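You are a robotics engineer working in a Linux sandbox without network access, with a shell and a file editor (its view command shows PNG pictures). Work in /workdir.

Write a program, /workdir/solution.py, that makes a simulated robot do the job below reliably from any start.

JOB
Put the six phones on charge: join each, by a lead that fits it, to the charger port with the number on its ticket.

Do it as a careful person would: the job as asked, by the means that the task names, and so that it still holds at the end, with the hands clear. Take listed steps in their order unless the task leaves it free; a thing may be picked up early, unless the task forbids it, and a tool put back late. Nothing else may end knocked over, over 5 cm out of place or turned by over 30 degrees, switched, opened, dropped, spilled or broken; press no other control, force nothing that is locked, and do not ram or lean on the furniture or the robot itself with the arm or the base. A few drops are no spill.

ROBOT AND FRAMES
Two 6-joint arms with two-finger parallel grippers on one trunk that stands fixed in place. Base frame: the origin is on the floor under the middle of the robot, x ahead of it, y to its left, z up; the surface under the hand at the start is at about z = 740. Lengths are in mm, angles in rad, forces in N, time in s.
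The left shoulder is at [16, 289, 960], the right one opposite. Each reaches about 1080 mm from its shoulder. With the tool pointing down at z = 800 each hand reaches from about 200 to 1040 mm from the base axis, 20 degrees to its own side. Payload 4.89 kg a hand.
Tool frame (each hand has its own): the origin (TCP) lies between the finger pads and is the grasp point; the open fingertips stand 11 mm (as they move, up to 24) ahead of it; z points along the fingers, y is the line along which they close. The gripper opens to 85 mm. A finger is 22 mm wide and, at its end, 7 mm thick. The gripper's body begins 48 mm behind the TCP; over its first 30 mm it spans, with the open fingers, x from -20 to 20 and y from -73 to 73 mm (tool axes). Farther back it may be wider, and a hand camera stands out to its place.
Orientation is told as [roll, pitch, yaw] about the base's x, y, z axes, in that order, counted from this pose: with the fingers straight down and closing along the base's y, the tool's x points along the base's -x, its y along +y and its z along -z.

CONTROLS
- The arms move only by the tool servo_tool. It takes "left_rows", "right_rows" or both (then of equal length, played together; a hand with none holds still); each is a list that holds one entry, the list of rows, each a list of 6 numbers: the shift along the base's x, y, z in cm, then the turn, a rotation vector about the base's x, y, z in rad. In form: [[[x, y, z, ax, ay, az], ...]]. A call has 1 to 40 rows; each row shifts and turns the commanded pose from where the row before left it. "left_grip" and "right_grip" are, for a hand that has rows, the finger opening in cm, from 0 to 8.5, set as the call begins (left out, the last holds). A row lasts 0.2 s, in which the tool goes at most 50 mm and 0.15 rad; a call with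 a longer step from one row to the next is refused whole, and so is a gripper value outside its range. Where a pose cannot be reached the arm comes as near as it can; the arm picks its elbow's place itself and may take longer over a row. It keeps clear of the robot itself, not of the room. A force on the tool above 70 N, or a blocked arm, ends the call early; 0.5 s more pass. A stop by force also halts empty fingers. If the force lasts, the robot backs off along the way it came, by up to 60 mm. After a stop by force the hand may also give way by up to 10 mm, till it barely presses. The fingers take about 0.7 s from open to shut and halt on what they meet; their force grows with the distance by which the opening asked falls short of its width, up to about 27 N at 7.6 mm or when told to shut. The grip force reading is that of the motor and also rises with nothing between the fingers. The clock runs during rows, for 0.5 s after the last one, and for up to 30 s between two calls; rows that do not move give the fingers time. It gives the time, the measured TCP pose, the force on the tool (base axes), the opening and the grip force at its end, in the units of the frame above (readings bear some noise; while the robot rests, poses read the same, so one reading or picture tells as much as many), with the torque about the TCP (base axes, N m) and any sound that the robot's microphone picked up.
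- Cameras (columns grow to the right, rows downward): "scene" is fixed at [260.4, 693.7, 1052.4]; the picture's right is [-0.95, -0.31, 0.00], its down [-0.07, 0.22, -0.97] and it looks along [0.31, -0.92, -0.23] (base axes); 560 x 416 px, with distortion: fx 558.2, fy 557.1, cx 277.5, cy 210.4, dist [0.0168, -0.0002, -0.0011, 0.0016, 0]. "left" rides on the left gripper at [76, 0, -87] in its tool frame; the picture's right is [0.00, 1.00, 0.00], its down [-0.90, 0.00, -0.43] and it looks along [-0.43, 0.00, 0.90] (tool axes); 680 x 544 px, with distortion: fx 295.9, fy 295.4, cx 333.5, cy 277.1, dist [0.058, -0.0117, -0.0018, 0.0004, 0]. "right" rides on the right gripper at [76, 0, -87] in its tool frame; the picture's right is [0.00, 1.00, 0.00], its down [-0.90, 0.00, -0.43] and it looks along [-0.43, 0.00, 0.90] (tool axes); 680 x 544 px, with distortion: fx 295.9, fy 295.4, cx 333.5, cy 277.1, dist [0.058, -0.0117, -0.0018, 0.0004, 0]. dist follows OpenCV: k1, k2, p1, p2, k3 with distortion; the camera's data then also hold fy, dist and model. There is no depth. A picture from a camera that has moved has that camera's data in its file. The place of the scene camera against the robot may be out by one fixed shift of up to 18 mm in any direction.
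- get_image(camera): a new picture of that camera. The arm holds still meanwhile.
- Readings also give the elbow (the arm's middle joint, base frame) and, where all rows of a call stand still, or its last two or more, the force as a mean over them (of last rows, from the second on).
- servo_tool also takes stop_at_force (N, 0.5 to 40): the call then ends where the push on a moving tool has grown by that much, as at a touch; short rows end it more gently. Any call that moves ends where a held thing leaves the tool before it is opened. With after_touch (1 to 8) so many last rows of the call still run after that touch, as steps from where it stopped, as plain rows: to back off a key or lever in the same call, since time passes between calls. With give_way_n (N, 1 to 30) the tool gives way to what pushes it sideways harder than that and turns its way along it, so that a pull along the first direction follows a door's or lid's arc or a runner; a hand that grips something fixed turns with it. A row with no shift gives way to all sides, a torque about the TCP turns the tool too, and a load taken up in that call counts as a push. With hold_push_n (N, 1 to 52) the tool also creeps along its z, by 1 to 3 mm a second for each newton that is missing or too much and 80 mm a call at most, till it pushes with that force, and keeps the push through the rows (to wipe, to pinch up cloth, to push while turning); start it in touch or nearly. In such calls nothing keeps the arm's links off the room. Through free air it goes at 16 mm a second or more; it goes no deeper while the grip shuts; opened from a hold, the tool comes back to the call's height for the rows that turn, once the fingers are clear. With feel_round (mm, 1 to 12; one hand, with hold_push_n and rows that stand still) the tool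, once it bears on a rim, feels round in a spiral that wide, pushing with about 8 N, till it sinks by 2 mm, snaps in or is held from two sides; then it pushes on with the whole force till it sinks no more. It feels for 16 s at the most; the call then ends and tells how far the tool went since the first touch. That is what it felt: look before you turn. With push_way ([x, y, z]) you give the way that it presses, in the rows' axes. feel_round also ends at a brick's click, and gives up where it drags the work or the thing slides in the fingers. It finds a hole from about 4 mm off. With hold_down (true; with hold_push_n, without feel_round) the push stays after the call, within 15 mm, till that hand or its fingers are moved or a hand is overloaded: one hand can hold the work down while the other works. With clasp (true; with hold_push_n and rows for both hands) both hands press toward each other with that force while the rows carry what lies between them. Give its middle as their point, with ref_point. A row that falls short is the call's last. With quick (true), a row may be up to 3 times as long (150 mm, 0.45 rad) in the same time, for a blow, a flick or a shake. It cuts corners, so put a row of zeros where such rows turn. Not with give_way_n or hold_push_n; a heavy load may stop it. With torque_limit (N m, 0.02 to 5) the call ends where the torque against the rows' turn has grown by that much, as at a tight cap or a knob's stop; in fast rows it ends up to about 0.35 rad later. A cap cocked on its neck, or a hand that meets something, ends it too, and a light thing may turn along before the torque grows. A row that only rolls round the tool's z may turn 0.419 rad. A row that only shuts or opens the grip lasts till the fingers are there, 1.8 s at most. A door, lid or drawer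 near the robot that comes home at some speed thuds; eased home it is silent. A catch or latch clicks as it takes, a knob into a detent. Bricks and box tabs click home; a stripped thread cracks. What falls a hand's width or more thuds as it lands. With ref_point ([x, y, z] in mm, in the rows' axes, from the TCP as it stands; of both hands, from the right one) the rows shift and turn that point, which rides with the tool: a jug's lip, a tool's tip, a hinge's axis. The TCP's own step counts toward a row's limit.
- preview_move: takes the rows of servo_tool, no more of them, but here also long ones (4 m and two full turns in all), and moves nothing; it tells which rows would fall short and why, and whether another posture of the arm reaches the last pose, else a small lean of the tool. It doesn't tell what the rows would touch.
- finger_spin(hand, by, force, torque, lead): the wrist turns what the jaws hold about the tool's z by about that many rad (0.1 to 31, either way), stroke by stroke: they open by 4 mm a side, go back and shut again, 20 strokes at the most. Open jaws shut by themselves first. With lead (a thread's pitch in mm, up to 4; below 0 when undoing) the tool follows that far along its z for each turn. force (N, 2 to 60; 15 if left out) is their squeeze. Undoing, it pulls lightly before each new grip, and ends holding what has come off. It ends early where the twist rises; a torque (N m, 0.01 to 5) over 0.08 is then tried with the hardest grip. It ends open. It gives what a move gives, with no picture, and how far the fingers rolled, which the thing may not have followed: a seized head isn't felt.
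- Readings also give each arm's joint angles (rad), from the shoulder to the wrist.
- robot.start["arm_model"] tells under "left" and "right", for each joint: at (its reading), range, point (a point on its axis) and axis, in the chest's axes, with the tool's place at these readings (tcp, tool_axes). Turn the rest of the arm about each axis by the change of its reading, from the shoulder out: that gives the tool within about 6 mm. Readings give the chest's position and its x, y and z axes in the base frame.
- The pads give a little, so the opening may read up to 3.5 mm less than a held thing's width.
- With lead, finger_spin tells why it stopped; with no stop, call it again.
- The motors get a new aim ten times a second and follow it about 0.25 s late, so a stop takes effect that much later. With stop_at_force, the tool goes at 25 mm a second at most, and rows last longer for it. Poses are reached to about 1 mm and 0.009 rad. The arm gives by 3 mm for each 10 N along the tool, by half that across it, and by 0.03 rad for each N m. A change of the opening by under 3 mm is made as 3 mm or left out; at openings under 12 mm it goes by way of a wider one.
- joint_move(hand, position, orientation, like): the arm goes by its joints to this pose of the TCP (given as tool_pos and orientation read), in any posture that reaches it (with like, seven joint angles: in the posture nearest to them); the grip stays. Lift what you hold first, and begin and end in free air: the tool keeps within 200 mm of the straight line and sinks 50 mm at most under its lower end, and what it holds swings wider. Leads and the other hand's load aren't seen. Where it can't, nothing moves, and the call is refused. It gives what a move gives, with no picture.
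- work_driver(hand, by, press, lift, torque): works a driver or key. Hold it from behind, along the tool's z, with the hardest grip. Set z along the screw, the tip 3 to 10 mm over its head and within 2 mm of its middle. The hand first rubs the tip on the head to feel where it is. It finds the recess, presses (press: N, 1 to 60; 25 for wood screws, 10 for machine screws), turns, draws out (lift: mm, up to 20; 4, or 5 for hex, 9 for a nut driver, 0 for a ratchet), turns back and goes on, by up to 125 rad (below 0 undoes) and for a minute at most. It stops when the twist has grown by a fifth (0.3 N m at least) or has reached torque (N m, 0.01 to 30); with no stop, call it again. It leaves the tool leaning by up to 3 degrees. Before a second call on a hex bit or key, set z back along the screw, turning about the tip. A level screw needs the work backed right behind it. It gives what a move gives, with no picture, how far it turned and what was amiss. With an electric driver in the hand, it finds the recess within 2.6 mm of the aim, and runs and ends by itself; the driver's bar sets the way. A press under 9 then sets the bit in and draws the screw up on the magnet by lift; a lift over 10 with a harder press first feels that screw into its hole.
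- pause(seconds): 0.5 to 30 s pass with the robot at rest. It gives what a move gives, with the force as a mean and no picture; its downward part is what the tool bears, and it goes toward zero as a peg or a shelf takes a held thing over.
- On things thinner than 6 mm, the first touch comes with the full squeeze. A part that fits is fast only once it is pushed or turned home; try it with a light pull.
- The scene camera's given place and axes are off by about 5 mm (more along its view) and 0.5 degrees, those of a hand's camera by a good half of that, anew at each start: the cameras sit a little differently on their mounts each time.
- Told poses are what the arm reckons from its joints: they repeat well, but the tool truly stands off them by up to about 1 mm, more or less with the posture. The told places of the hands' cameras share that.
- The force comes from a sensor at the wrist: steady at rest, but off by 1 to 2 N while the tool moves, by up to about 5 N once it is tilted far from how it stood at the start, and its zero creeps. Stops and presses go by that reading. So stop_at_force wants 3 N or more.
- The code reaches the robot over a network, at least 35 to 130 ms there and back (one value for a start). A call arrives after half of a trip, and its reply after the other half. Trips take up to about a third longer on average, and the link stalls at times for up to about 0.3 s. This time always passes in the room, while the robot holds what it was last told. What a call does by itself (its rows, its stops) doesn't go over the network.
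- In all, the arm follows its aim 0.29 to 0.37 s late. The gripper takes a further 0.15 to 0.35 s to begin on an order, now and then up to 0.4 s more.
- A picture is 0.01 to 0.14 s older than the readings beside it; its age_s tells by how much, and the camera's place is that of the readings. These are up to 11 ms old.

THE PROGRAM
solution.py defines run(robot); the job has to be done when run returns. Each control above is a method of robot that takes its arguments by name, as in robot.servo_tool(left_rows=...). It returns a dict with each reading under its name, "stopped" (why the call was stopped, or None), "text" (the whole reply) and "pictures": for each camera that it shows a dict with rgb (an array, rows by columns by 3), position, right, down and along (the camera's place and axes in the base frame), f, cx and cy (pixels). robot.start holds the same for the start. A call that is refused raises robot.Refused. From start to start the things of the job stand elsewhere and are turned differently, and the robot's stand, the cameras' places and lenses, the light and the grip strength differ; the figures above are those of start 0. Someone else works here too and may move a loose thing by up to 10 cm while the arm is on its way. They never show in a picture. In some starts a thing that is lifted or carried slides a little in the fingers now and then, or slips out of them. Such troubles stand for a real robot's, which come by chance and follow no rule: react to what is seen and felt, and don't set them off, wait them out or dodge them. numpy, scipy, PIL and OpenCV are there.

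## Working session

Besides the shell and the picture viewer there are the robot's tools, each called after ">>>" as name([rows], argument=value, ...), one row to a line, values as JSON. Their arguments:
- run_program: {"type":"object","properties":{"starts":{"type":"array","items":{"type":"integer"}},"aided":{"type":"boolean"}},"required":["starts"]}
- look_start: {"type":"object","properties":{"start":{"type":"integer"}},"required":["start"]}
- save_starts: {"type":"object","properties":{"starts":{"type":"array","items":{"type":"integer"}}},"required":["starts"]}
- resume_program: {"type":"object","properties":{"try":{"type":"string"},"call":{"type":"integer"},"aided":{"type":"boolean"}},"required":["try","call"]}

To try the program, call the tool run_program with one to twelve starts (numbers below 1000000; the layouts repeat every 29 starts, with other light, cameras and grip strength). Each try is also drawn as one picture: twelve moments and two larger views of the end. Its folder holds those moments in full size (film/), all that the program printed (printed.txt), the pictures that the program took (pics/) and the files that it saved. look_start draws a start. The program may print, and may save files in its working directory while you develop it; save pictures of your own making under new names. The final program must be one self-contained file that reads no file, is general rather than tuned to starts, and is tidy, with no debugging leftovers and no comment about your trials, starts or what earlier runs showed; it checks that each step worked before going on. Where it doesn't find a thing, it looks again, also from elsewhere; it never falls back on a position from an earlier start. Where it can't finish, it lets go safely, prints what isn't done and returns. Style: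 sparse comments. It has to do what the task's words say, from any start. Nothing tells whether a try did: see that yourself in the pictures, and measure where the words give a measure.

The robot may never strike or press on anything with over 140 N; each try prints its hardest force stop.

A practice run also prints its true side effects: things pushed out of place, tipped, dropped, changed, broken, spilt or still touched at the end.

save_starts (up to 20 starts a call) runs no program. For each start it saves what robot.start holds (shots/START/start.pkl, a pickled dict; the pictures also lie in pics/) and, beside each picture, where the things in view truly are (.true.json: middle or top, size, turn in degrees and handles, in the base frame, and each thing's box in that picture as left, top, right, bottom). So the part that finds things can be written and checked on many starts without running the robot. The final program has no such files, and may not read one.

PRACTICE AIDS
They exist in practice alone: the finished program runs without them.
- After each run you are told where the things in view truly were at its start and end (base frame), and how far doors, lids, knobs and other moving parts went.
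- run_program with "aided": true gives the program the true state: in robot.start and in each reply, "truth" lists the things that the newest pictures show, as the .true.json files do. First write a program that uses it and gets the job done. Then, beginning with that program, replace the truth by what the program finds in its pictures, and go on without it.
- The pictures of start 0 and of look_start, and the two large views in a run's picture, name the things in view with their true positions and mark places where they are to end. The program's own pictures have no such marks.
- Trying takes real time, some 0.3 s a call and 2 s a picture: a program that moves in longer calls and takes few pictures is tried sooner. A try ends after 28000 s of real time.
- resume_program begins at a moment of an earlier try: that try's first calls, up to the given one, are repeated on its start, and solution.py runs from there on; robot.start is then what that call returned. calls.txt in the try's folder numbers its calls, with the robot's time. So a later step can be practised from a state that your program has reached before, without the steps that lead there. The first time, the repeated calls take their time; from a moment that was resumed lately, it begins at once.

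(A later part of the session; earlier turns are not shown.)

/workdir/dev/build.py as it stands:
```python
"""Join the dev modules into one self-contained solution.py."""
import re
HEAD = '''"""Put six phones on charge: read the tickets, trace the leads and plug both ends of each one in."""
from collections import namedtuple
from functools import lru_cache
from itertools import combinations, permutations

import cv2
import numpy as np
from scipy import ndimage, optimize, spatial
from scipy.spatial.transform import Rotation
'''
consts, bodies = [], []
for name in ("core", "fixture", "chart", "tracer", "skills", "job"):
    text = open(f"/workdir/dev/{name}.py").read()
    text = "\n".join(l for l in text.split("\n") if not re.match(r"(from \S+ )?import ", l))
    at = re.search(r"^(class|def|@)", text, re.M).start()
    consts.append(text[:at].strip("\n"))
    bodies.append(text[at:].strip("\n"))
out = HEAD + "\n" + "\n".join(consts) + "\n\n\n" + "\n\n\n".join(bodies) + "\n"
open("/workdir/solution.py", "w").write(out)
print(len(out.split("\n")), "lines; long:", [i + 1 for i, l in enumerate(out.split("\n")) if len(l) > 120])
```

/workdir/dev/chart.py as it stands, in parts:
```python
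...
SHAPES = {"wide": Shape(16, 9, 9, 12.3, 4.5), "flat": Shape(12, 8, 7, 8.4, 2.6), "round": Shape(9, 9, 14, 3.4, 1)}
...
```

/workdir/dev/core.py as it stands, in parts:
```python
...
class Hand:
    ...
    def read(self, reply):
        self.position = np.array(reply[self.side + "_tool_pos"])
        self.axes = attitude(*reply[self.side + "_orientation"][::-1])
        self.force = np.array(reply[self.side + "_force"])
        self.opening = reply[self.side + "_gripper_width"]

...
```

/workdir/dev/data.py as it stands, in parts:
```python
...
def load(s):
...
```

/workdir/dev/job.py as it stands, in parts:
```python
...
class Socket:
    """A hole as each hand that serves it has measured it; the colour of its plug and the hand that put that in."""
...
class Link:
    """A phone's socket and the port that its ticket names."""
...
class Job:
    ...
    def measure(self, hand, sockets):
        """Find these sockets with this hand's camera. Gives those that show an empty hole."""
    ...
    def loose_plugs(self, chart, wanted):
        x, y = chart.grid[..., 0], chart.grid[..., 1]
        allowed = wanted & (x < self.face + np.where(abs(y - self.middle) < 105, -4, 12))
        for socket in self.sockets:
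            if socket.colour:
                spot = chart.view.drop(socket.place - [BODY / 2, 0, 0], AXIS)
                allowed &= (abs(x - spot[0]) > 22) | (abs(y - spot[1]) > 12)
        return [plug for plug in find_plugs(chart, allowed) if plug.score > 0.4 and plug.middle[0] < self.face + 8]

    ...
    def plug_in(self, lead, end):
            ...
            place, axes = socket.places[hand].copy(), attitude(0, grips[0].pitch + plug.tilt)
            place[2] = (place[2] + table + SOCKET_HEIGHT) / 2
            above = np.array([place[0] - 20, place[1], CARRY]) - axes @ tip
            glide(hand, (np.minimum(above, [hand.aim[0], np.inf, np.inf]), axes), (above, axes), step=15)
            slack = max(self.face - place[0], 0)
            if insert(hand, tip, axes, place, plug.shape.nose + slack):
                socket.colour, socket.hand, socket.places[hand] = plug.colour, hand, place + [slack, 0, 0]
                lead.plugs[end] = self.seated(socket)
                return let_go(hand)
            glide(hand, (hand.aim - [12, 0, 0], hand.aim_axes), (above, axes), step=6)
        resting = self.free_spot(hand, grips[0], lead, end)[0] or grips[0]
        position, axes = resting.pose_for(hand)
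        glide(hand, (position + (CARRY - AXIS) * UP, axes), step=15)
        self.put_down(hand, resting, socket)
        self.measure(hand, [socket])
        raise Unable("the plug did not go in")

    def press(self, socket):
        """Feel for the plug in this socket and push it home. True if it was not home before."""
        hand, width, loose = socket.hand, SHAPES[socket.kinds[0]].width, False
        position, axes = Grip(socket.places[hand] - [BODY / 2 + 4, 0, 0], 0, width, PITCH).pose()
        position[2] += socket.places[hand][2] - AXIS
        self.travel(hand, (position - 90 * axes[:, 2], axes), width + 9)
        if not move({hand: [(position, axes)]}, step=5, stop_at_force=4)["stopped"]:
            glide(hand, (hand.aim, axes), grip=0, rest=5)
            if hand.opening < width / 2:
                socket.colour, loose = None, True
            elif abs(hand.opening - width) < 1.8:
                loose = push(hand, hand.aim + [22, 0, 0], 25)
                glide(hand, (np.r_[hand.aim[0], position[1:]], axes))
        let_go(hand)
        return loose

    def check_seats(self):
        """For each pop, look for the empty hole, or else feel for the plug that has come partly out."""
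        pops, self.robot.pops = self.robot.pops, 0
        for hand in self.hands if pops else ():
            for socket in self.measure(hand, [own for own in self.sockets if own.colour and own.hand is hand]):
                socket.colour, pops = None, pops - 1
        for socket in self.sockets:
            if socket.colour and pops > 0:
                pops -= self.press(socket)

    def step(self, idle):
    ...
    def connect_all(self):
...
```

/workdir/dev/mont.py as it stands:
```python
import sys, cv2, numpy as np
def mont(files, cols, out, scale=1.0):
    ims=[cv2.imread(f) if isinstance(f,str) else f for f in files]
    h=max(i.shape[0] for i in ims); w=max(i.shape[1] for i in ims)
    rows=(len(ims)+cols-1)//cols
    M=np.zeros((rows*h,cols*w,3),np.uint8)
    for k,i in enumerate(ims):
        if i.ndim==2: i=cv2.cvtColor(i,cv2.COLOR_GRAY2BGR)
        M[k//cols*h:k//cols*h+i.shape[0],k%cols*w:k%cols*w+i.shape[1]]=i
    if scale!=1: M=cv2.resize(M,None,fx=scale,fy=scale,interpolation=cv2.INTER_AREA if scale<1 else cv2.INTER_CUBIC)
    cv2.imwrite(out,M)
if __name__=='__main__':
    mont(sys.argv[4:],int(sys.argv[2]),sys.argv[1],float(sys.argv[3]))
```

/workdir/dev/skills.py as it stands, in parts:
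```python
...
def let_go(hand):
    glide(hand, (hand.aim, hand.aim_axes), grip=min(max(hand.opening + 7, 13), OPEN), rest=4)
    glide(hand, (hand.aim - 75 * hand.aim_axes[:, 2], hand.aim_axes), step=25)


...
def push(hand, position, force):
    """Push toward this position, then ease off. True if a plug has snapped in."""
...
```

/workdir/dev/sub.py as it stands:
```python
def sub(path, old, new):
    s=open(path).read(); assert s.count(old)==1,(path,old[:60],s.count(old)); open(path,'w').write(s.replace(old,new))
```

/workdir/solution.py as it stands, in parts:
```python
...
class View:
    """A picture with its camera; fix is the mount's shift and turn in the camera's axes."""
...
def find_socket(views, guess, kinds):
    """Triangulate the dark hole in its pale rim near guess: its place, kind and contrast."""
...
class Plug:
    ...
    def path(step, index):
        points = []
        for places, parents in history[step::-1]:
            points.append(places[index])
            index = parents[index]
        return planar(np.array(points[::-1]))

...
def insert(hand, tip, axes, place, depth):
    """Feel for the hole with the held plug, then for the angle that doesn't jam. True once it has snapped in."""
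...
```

View /workdir/out/m1.png

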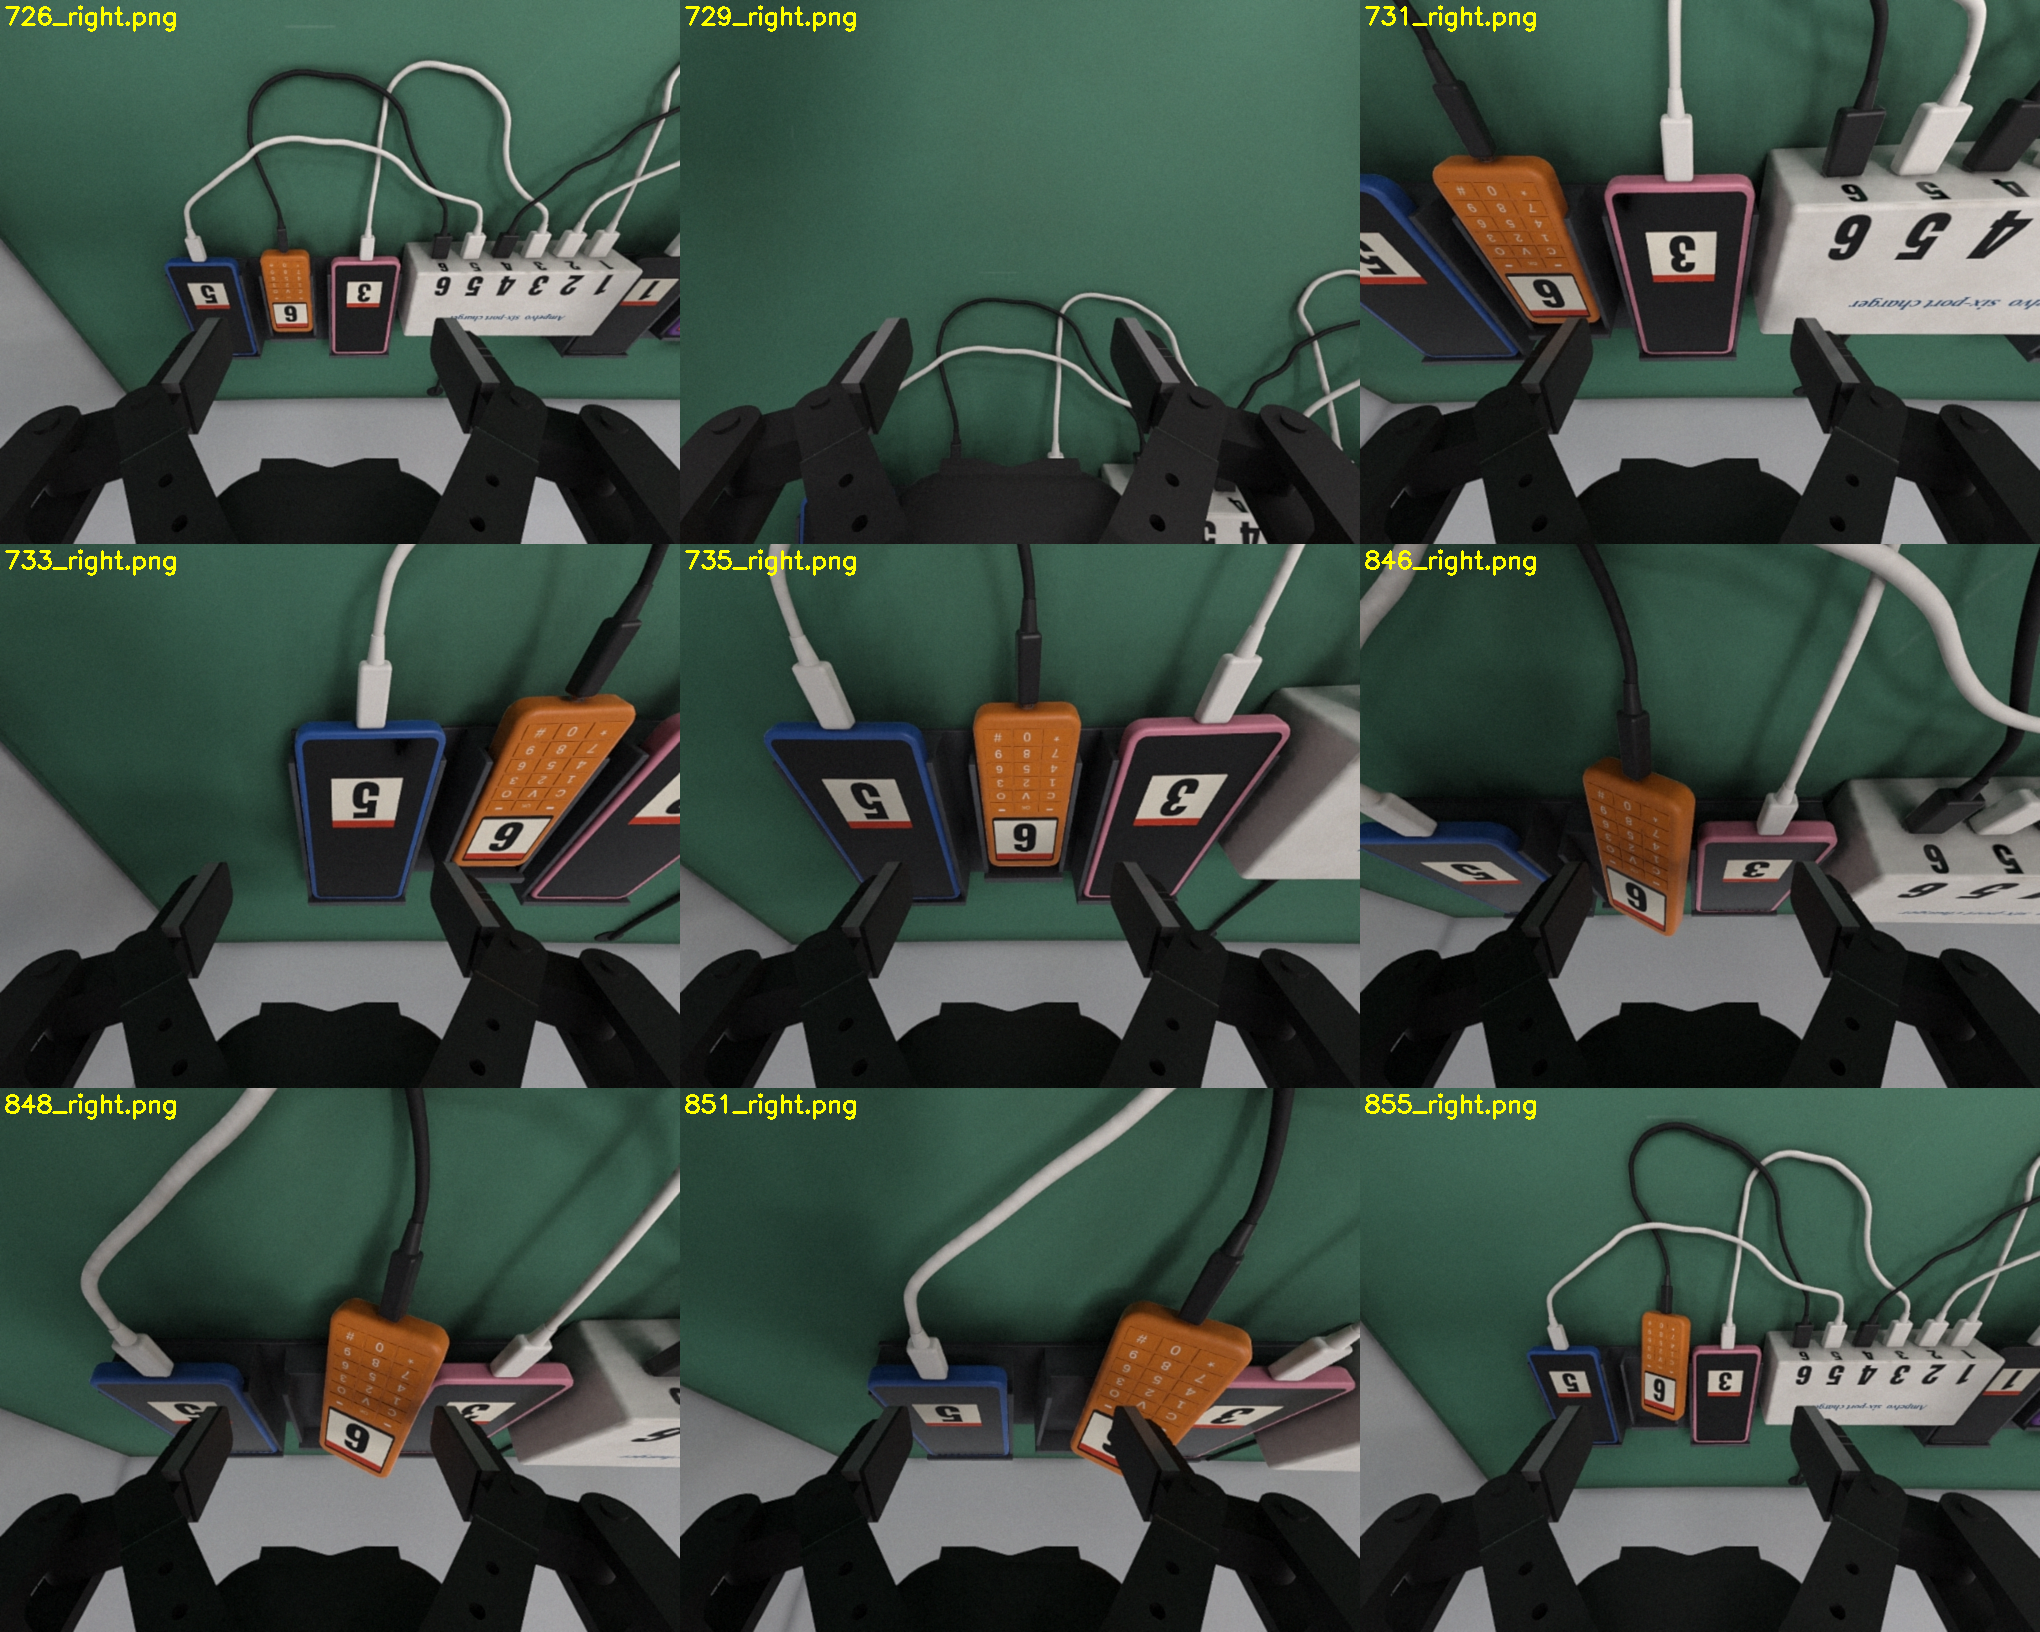

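```bash
cd /workdir; grep -h " press " runs/*/notes.txt | awk '{print $(NF-1), $NF}' | sort | uniq -c; cp dev/job.py dev/job_039.py; cd dev; cat sub.py; python - <<'E'
s=open('job.py').read()
def rep(a,b):
    global s
    assert s.count(a)==1,a
    s=s.replace(a,b)
rep('''        """Feel for the plug in this socket and push it home. True if it was not home before."""
        hand, width, loose = socket.hand, SHAPES[socket.kinds[0]].width, False
''','''        """Feel for the plug in this socket and push it home. Gives whether it was missing and whether it snapped in."""
        hand, width, missing, snapped = socket.hand, SHAPES[socket.kinds[0]].width, False, False
''')
rep('''            if hand.opening < width / 2:
                socket.colour, loose = None, True
            elif abs(hand.opening - width) < 1.8:
                loose = push(hand, hand.aim + [22, 0, 0], 25)
''','''            missing = hand.opening < width / 2
            if abs(hand.opening - width) < 1.8:
                snapped = push(hand, hand.aim + [22, 0, 0], 25)
''')
rep('''        let_go(hand)
        return loose
''','''        let_go(hand)
        return missing, snapped
''')
rep('''                pops -= self.press(socket)
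''','''                missing, snapped = self.press(socket)
                socket.colour, pops = None if missing else socket.colour, pops - (missing or snapped)

    def press_all(self):
        """A plug that isn't felt may have moved with its phone, so it counts as out only if its hole shows empty."""
        for socket in self.sockets:
            missing = socket.colour and self.press(socket)[0]
            if missing and any(self.measure(hand, [socket]) for hand in socket.places):
                socket.colour = None
''')
rep('''        for socket in self.sockets:
            if socket.colour:
                self.press(socket)
        self.connect_all()
''','''        self.press_all()
        self.connect_all()
''')
open('job.py','w').write(s)
E
awk 'length>120' job.py; sed -n 1,50p seq2.py
```

```text
     13 None False
    144 black False
     32 black True
    298 white False
     61 white True
def sub(path, old, new):
    s=open(path).read(); assert s.count(old)==1,(path,old[:60],s.count(old)); open(path,'w').write(s.replace(old,new))
"""plan views of the surveys of a run without logs: python seq2.py run face yc y0 y1 [indices]"""
import sys,glob,os,json; sys.path.insert(0,'/workdir/dev')
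import numpy as np, cv2
from job import *
from mont import mont
class Run2:
    def __init__(s,run,face,yc):
        s.dir=f'/workdir/runs/{run}'; s.face,s.yc=face,yc
        L=[l.split() for l in open(s.dir+'/calls.txt')]; s.t={int(l[0]):float(l[1]) for l in L}
        shots=[int(l[0]) for l in L if l[3]=='get_image']
        files=sorted((f for f in glob.glob(s.dir+'/pics/*.png') if not os.path.basename(f).startswith('000')),key=lambda f:int(os.path.basename(f).split('_')[0]))
        s.files=dict(zip(shots,files)); S=set(shots)
        s.surveys=[n for n in shots if {n-1,n-3,n-4}<=S]
    def view(s,n):
        p=json.load(open(s.files[n][:-4]+'.json')); p['rgb']=cv2.imread(s.files[n])[...,::-1].copy()
        v=View(p); v.finger_row=300; return v
    def plan(s,n,y0,y1,cell=1.0,x0=-330):
        g=level_grid(s.face+x0,s.face+40,s.yc+y0,s.yc+y1,744.5,cell); im=np.zeros(g.shape,np.uint8)
        for sg,ns in ((1,(n-4,n-1)),(-1,(n-3,n))):
            for m in ns:
                v=s.view(m); uv=v.project(g); ok=(uv>3).all(2)&(uv[...,0]<676)&(uv[...,1]<v.finger_row)&(sg*(g[...,1]-s.yc)>=0)
                im[ok]=v.warp(v.rgb,g)[ok]
        im=np.ascontiguousarray(im[::-1,::-1]); im=np.clip(im*(110/np.median(im[...,1])),0,255).astype(np.uint8)
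        cv2.putText(im,f'{n} {s.t[n]:.0f}s',(6,im.shape[0]-8),0,.7,(255,255,0),2); return im
if __name__=='__main__':
    R=Run2(sys.argv[1],float(sys.argv[2]),float(sys.argv[3])); y0,y1=int(sys.argv[4]),int(sys.argv[5]); print(R.surveys)
    ns=[R.surveys[int(a)] for a in sys.argv[6:]] or R.surveys
    mont([np.ascontiguousarray(R.plan(n,y0,y1)[...,::-1]) for n in ns],max(1,1700//(y1-y0)),'/workdir/out/m1.png',1.0)
```

```bash
cd /workdir; grep " press .*None" runs/*/notes.txt | cut -c1-150; cd dev; python - <<'E'
import sys,json,cv2,numpy as np
from job import *
d='/workdir/runs/043_start2089/pics/'
def view(n):
    p=json.load(open(d+n+'.json')); p['rgb']=cv2.imread(d+n+'.png')[...,::-1].copy(); return View(p)
vs=[view(n) for n in ('846_right','848_right','851_right')]
print([v.origin for v in vs])
y=vs[1].origin[1]; face=vs[1].origin[0]+128
for group in (('846_right','848_right','851_right'),('576_right','578_right','580_right','582_right','584_right'),('731_right','733_right','735_right')):
    print(find_socket([view(n) for n in group],np.array([face,y,772]),('round',)))
import glob,os
fs=sorted([os.path.basename(f)[:-4] for f in glob.glob(d+'*right.png') if int(os.path.basename(f).split('_')[0])<70])
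fs=[f for f in fs if abs(view(f).origin[2]-843)<8]
print(fs,find_socket([view(n) for n in fs],np.array([face,y,772]),('round',)))
E
python build.py; cd ..; diff dev/solution_039.py solution.py; python -m pyflakes solution.py; python -c "import solution"
```

```text
runs/017_start0/notes.txt:414 press [flat r[ 676.9 -266.9  772.7]] None False
runs/017_start0/notes.txt:533 press [flat r[ 678.1 -266.5  772.9]] None False
runs/017_start12/notes.txt:353 press [flat l[828.6 193.6 772.3]] None False
runs/017_start3/notes.txt:432 press [wide l[829.3 -44.4 772. ]] None False
runs/017_start4/notes.txt:416 press [wide r[ 777.8 -144.8  771.7]] None False
runs/017_start4/notes.txt:428 press [flat r[ 775.6 -385.   771.3]] None False
runs/017_start4/notes.txt:505 press [flat r[ 774.6 -218.   771.7]] None False
runs/017_start4/notes.txt:731 press [wide l[777.9 -55.1 772.3]] None False
runs/017_start6/notes.txt:351 press [flat l[826.4 246.6 772.8]] None False
runs/017_start6/notes.txt:370 press [wide l[828.2 -23.8 772.4]] None False
runs/017_start6/notes.txt:413 press [wide l[828.4 -53.8 772.4]] None False
runs/017_start9/notes.txt:352 press [flat l[670.8 255.4 769.8]] None False
runs/017_start9/notes.txt:406 press [wide r[ 678.3 -144.8  772.4]] None False
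[array([ 653.9, -255.4,  838.8]), array([ 654.4, -300.1,  838.3]), array([ 654.2, -345.5,  838. ])]
(array([ 762.80130939, -304.69126572,  763.98571747]), 'round', np.float32(0.29010752))
(array([ 761.48239512, -292.54312409,  773.02653265]), 'round', np.float32(0.21946566))
(array([ 773.37213195, -302.46668791,  765.6113881 ]), 'round', np.float32(0.14309372))
['030_right', '032_right', '034_right', '036_right', '039_right', '041_right', '043_right'] (array([ 781.88566438, -300.12291308,  768.05845518]), 'round', np.float32(0.7427724))
1342 lines; long: []
1255,1256c1255,1256
<         """Feel for the plug in this socket and push it home. True if it was not home before."""
<         hand, width, loose = socket.hand, SHAPES[socket.kinds[0]].width, False
---
>         """Feel for the plug in this socket and push it home. Gives whether it was missing and whether it snapped in."""
>         hand, width, missing, snapped = socket.hand, SHAPES[socket.kinds[0]].width, False, False
1262,1265c1262,1264
<             if hand.opening < width / 2:
<                 socket.colour, loose = None, True
<             elif abs(hand.opening - width) < 1.8:
<                 loose = push(hand, hand.aim + [22, 0, 0], 25)
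---
>             missing = hand.opening < width / 2
>             if abs(hand.opening - width) < 1.8:
>                 snapped = push(hand, hand.aim + [22, 0, 0], 25)
1268c1267
<         return loose
---
>         return missing, snapped
1278c1277,1285
<                 pops -= self.press(socket)
---
>                 missing, snapped = self.press(socket)
>                 socket.colour, pops = None if missing else socket.colour, pops - (missing or snapped)
> 
>     def press_all(self):
>         """A plug that isn't felt may have moved with its phone, so it counts as out only if its hole shows empty."""
>         for socket in self.sockets:
>             missing = socket.colour and self.press(socket)[0]
>             if missing and any(self.measure(hand, [socket]) for hand in socket.places):
>                 socket.colour = None
1319,1321c1326
<         for socket in self.sockets:
<             if socket.colour:
<                 self.press(socket)
---
>         self.press_all()
python3.13: No module named pyflakes
```

```bash
cd /workdir/dev; python - <<'E'
from sub import sub
sub('job.py','''                socket.colour, pops = None if missing else socket.colour, pops - (missing or snapped)
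''','''                pops -= missing or snapped
                if missing:
                    socket.colour = None
''')
E
python build.py; cd ..; cp solution.py dev/solution_044.py; sed -n 1252,1335p solution.py; python - <<'E'
import sys; sys.path.insert(0,'/workdir')
import solution as S, numpy as np
j=S.Job.__new__(S.Job)
class R: pops=1
j.robot=R(); j.hands=('l','r')
def fresh():
    j.links=[S.Link(1,S.Socket(0,('round',)),S.Socket(1,('wide',)))]
    for s in j.sockets: s.colour='black'; s.hand='l'; s.places={'l':0,'r':0}
for felt in ((False,False),(True,False),(False,True)):
    for seen in (False,True):
        fresh(); j.press=lambda s:(np.bool_(felt[0]),felt[1]); j.measure=lambda h,ss:list(ss) if seen else []
        j.press_all(); a=[s.colour for s in j.sockets]
        fresh(); j.robot.pops=1; j.check_seats()
        print(felt,seen,a,[s.colour for s in j.sockets])
E
```

```text
1344 lines; long: []
        raise Unable("the plug did not go in")

    def press(self, socket):
        """Feel for the plug in this socket and push it home. Gives whether it was missing and whether it snapped in."""
        hand, width, missing, snapped = socket.hand, SHAPES[socket.kinds[0]].width, False, False
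        position, axes = Grip(socket.places[hand] - [BODY / 2 + 4, 0, 0], 0, width, PITCH).pose()
        position[2] += socket.places[hand][2] - AXIS
        self.travel(hand, (position - 90 * axes[:, 2], axes), width + 9)
        if not move({hand: [(position, axes)]}, step=5, stop_at_force=4)["stopped"]:
            glide(hand, (hand.aim, axes), grip=0, rest=5)
            missing = hand.opening < width / 2
            if abs(hand.opening - width) < 1.8:
                snapped = push(hand, hand.aim + [22, 0, 0], 25)
                glide(hand, (np.r_[hand.aim[0], position[1:]], axes))
        let_go(hand)
        return missing, snapped

    def check_seats(self):
        """For each pop, look for the empty hole, or else feel for the plug that has come partly out."""
        pops, self.robot.pops = self.robot.pops, 0
        for hand in self.hands if pops else ():
            for socket in self.measure(hand, [own for own in self.sockets if own.colour and own.hand is hand]):
                socket.colour, pops = None, pops - 1
        for socket in self.sockets:
            if socket.colour and pops > 0:
                missing, snapped = self.press(socket)
                pops -= missing or snapped
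                if missing:
                    socket.colour = None

    def press_all(self):
        """A plug that isn't felt may have moved with its phone, so it counts as out only if its hole shows empty."""
        for socket in self.sockets:
            missing = socket.colour and self.press(socket)[0]
            if missing and any(self.measure(hand, [socket]) for hand in socket.places):
                socket.colour = None

    def step(self, idle):
        self.check_seats()
        if all(link.done for link in self.links):
            return
        self.survey(min(idle, 1) * 35 * ahead(2.4 * idle))
        queue = self.plan()
        found = sum(all(plug.score for plug in lead.plugs) for lead in queue)
        if queue and (found == sum(not link.done for link in self.links) or idle > 1):
            for lead in queue:
                way = self.way_out(lead)
                if way:
                    return self.draw_out(lead, *way)
            end = self.first_end(queue[0])
            obstacle = self.in_the_way(queue, end)
            if obstacle:
                self.clear_away(*obstacle)
            else:
                self.plug_in(queue[0], end)

    def connect_all(self):
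        idle = best = 0
        while idle < 30 and (self.robot.pops or not all(link.done for link in self.links)):
            try:
                self.step(idle)
            except Unable:
                self.release()
            count = sum(bool(socket.colour) for socket in self.sockets)
            idle, best = (0, count) if count > best else (idle + 1, best)

    def release(self):
        for hand in self.hands:
            if hand.position[2] < TABLE + 110:
                let_go(hand)

    def work(self):
        self.find_fixture()
        self.read_tickets()
        self.find_sockets()
        self.connect_all()
        self.press_all()
        self.connect_all()

    def park(self):
        move({hand: [hand.park] for hand in self.hands})


def run(robot):
(False, False) False ['black', 'black'] ['black', 'black']
(False, False) True ['black', 'black'] [None, None]
(True, False) False ['black', 'black'] [None, 'black']
(True, False) True [None, None] [None, None]
(False, True) False ['black', 'black'] ['black', 'black']
(False, True) True ['black', 'black'] [None, None]
```

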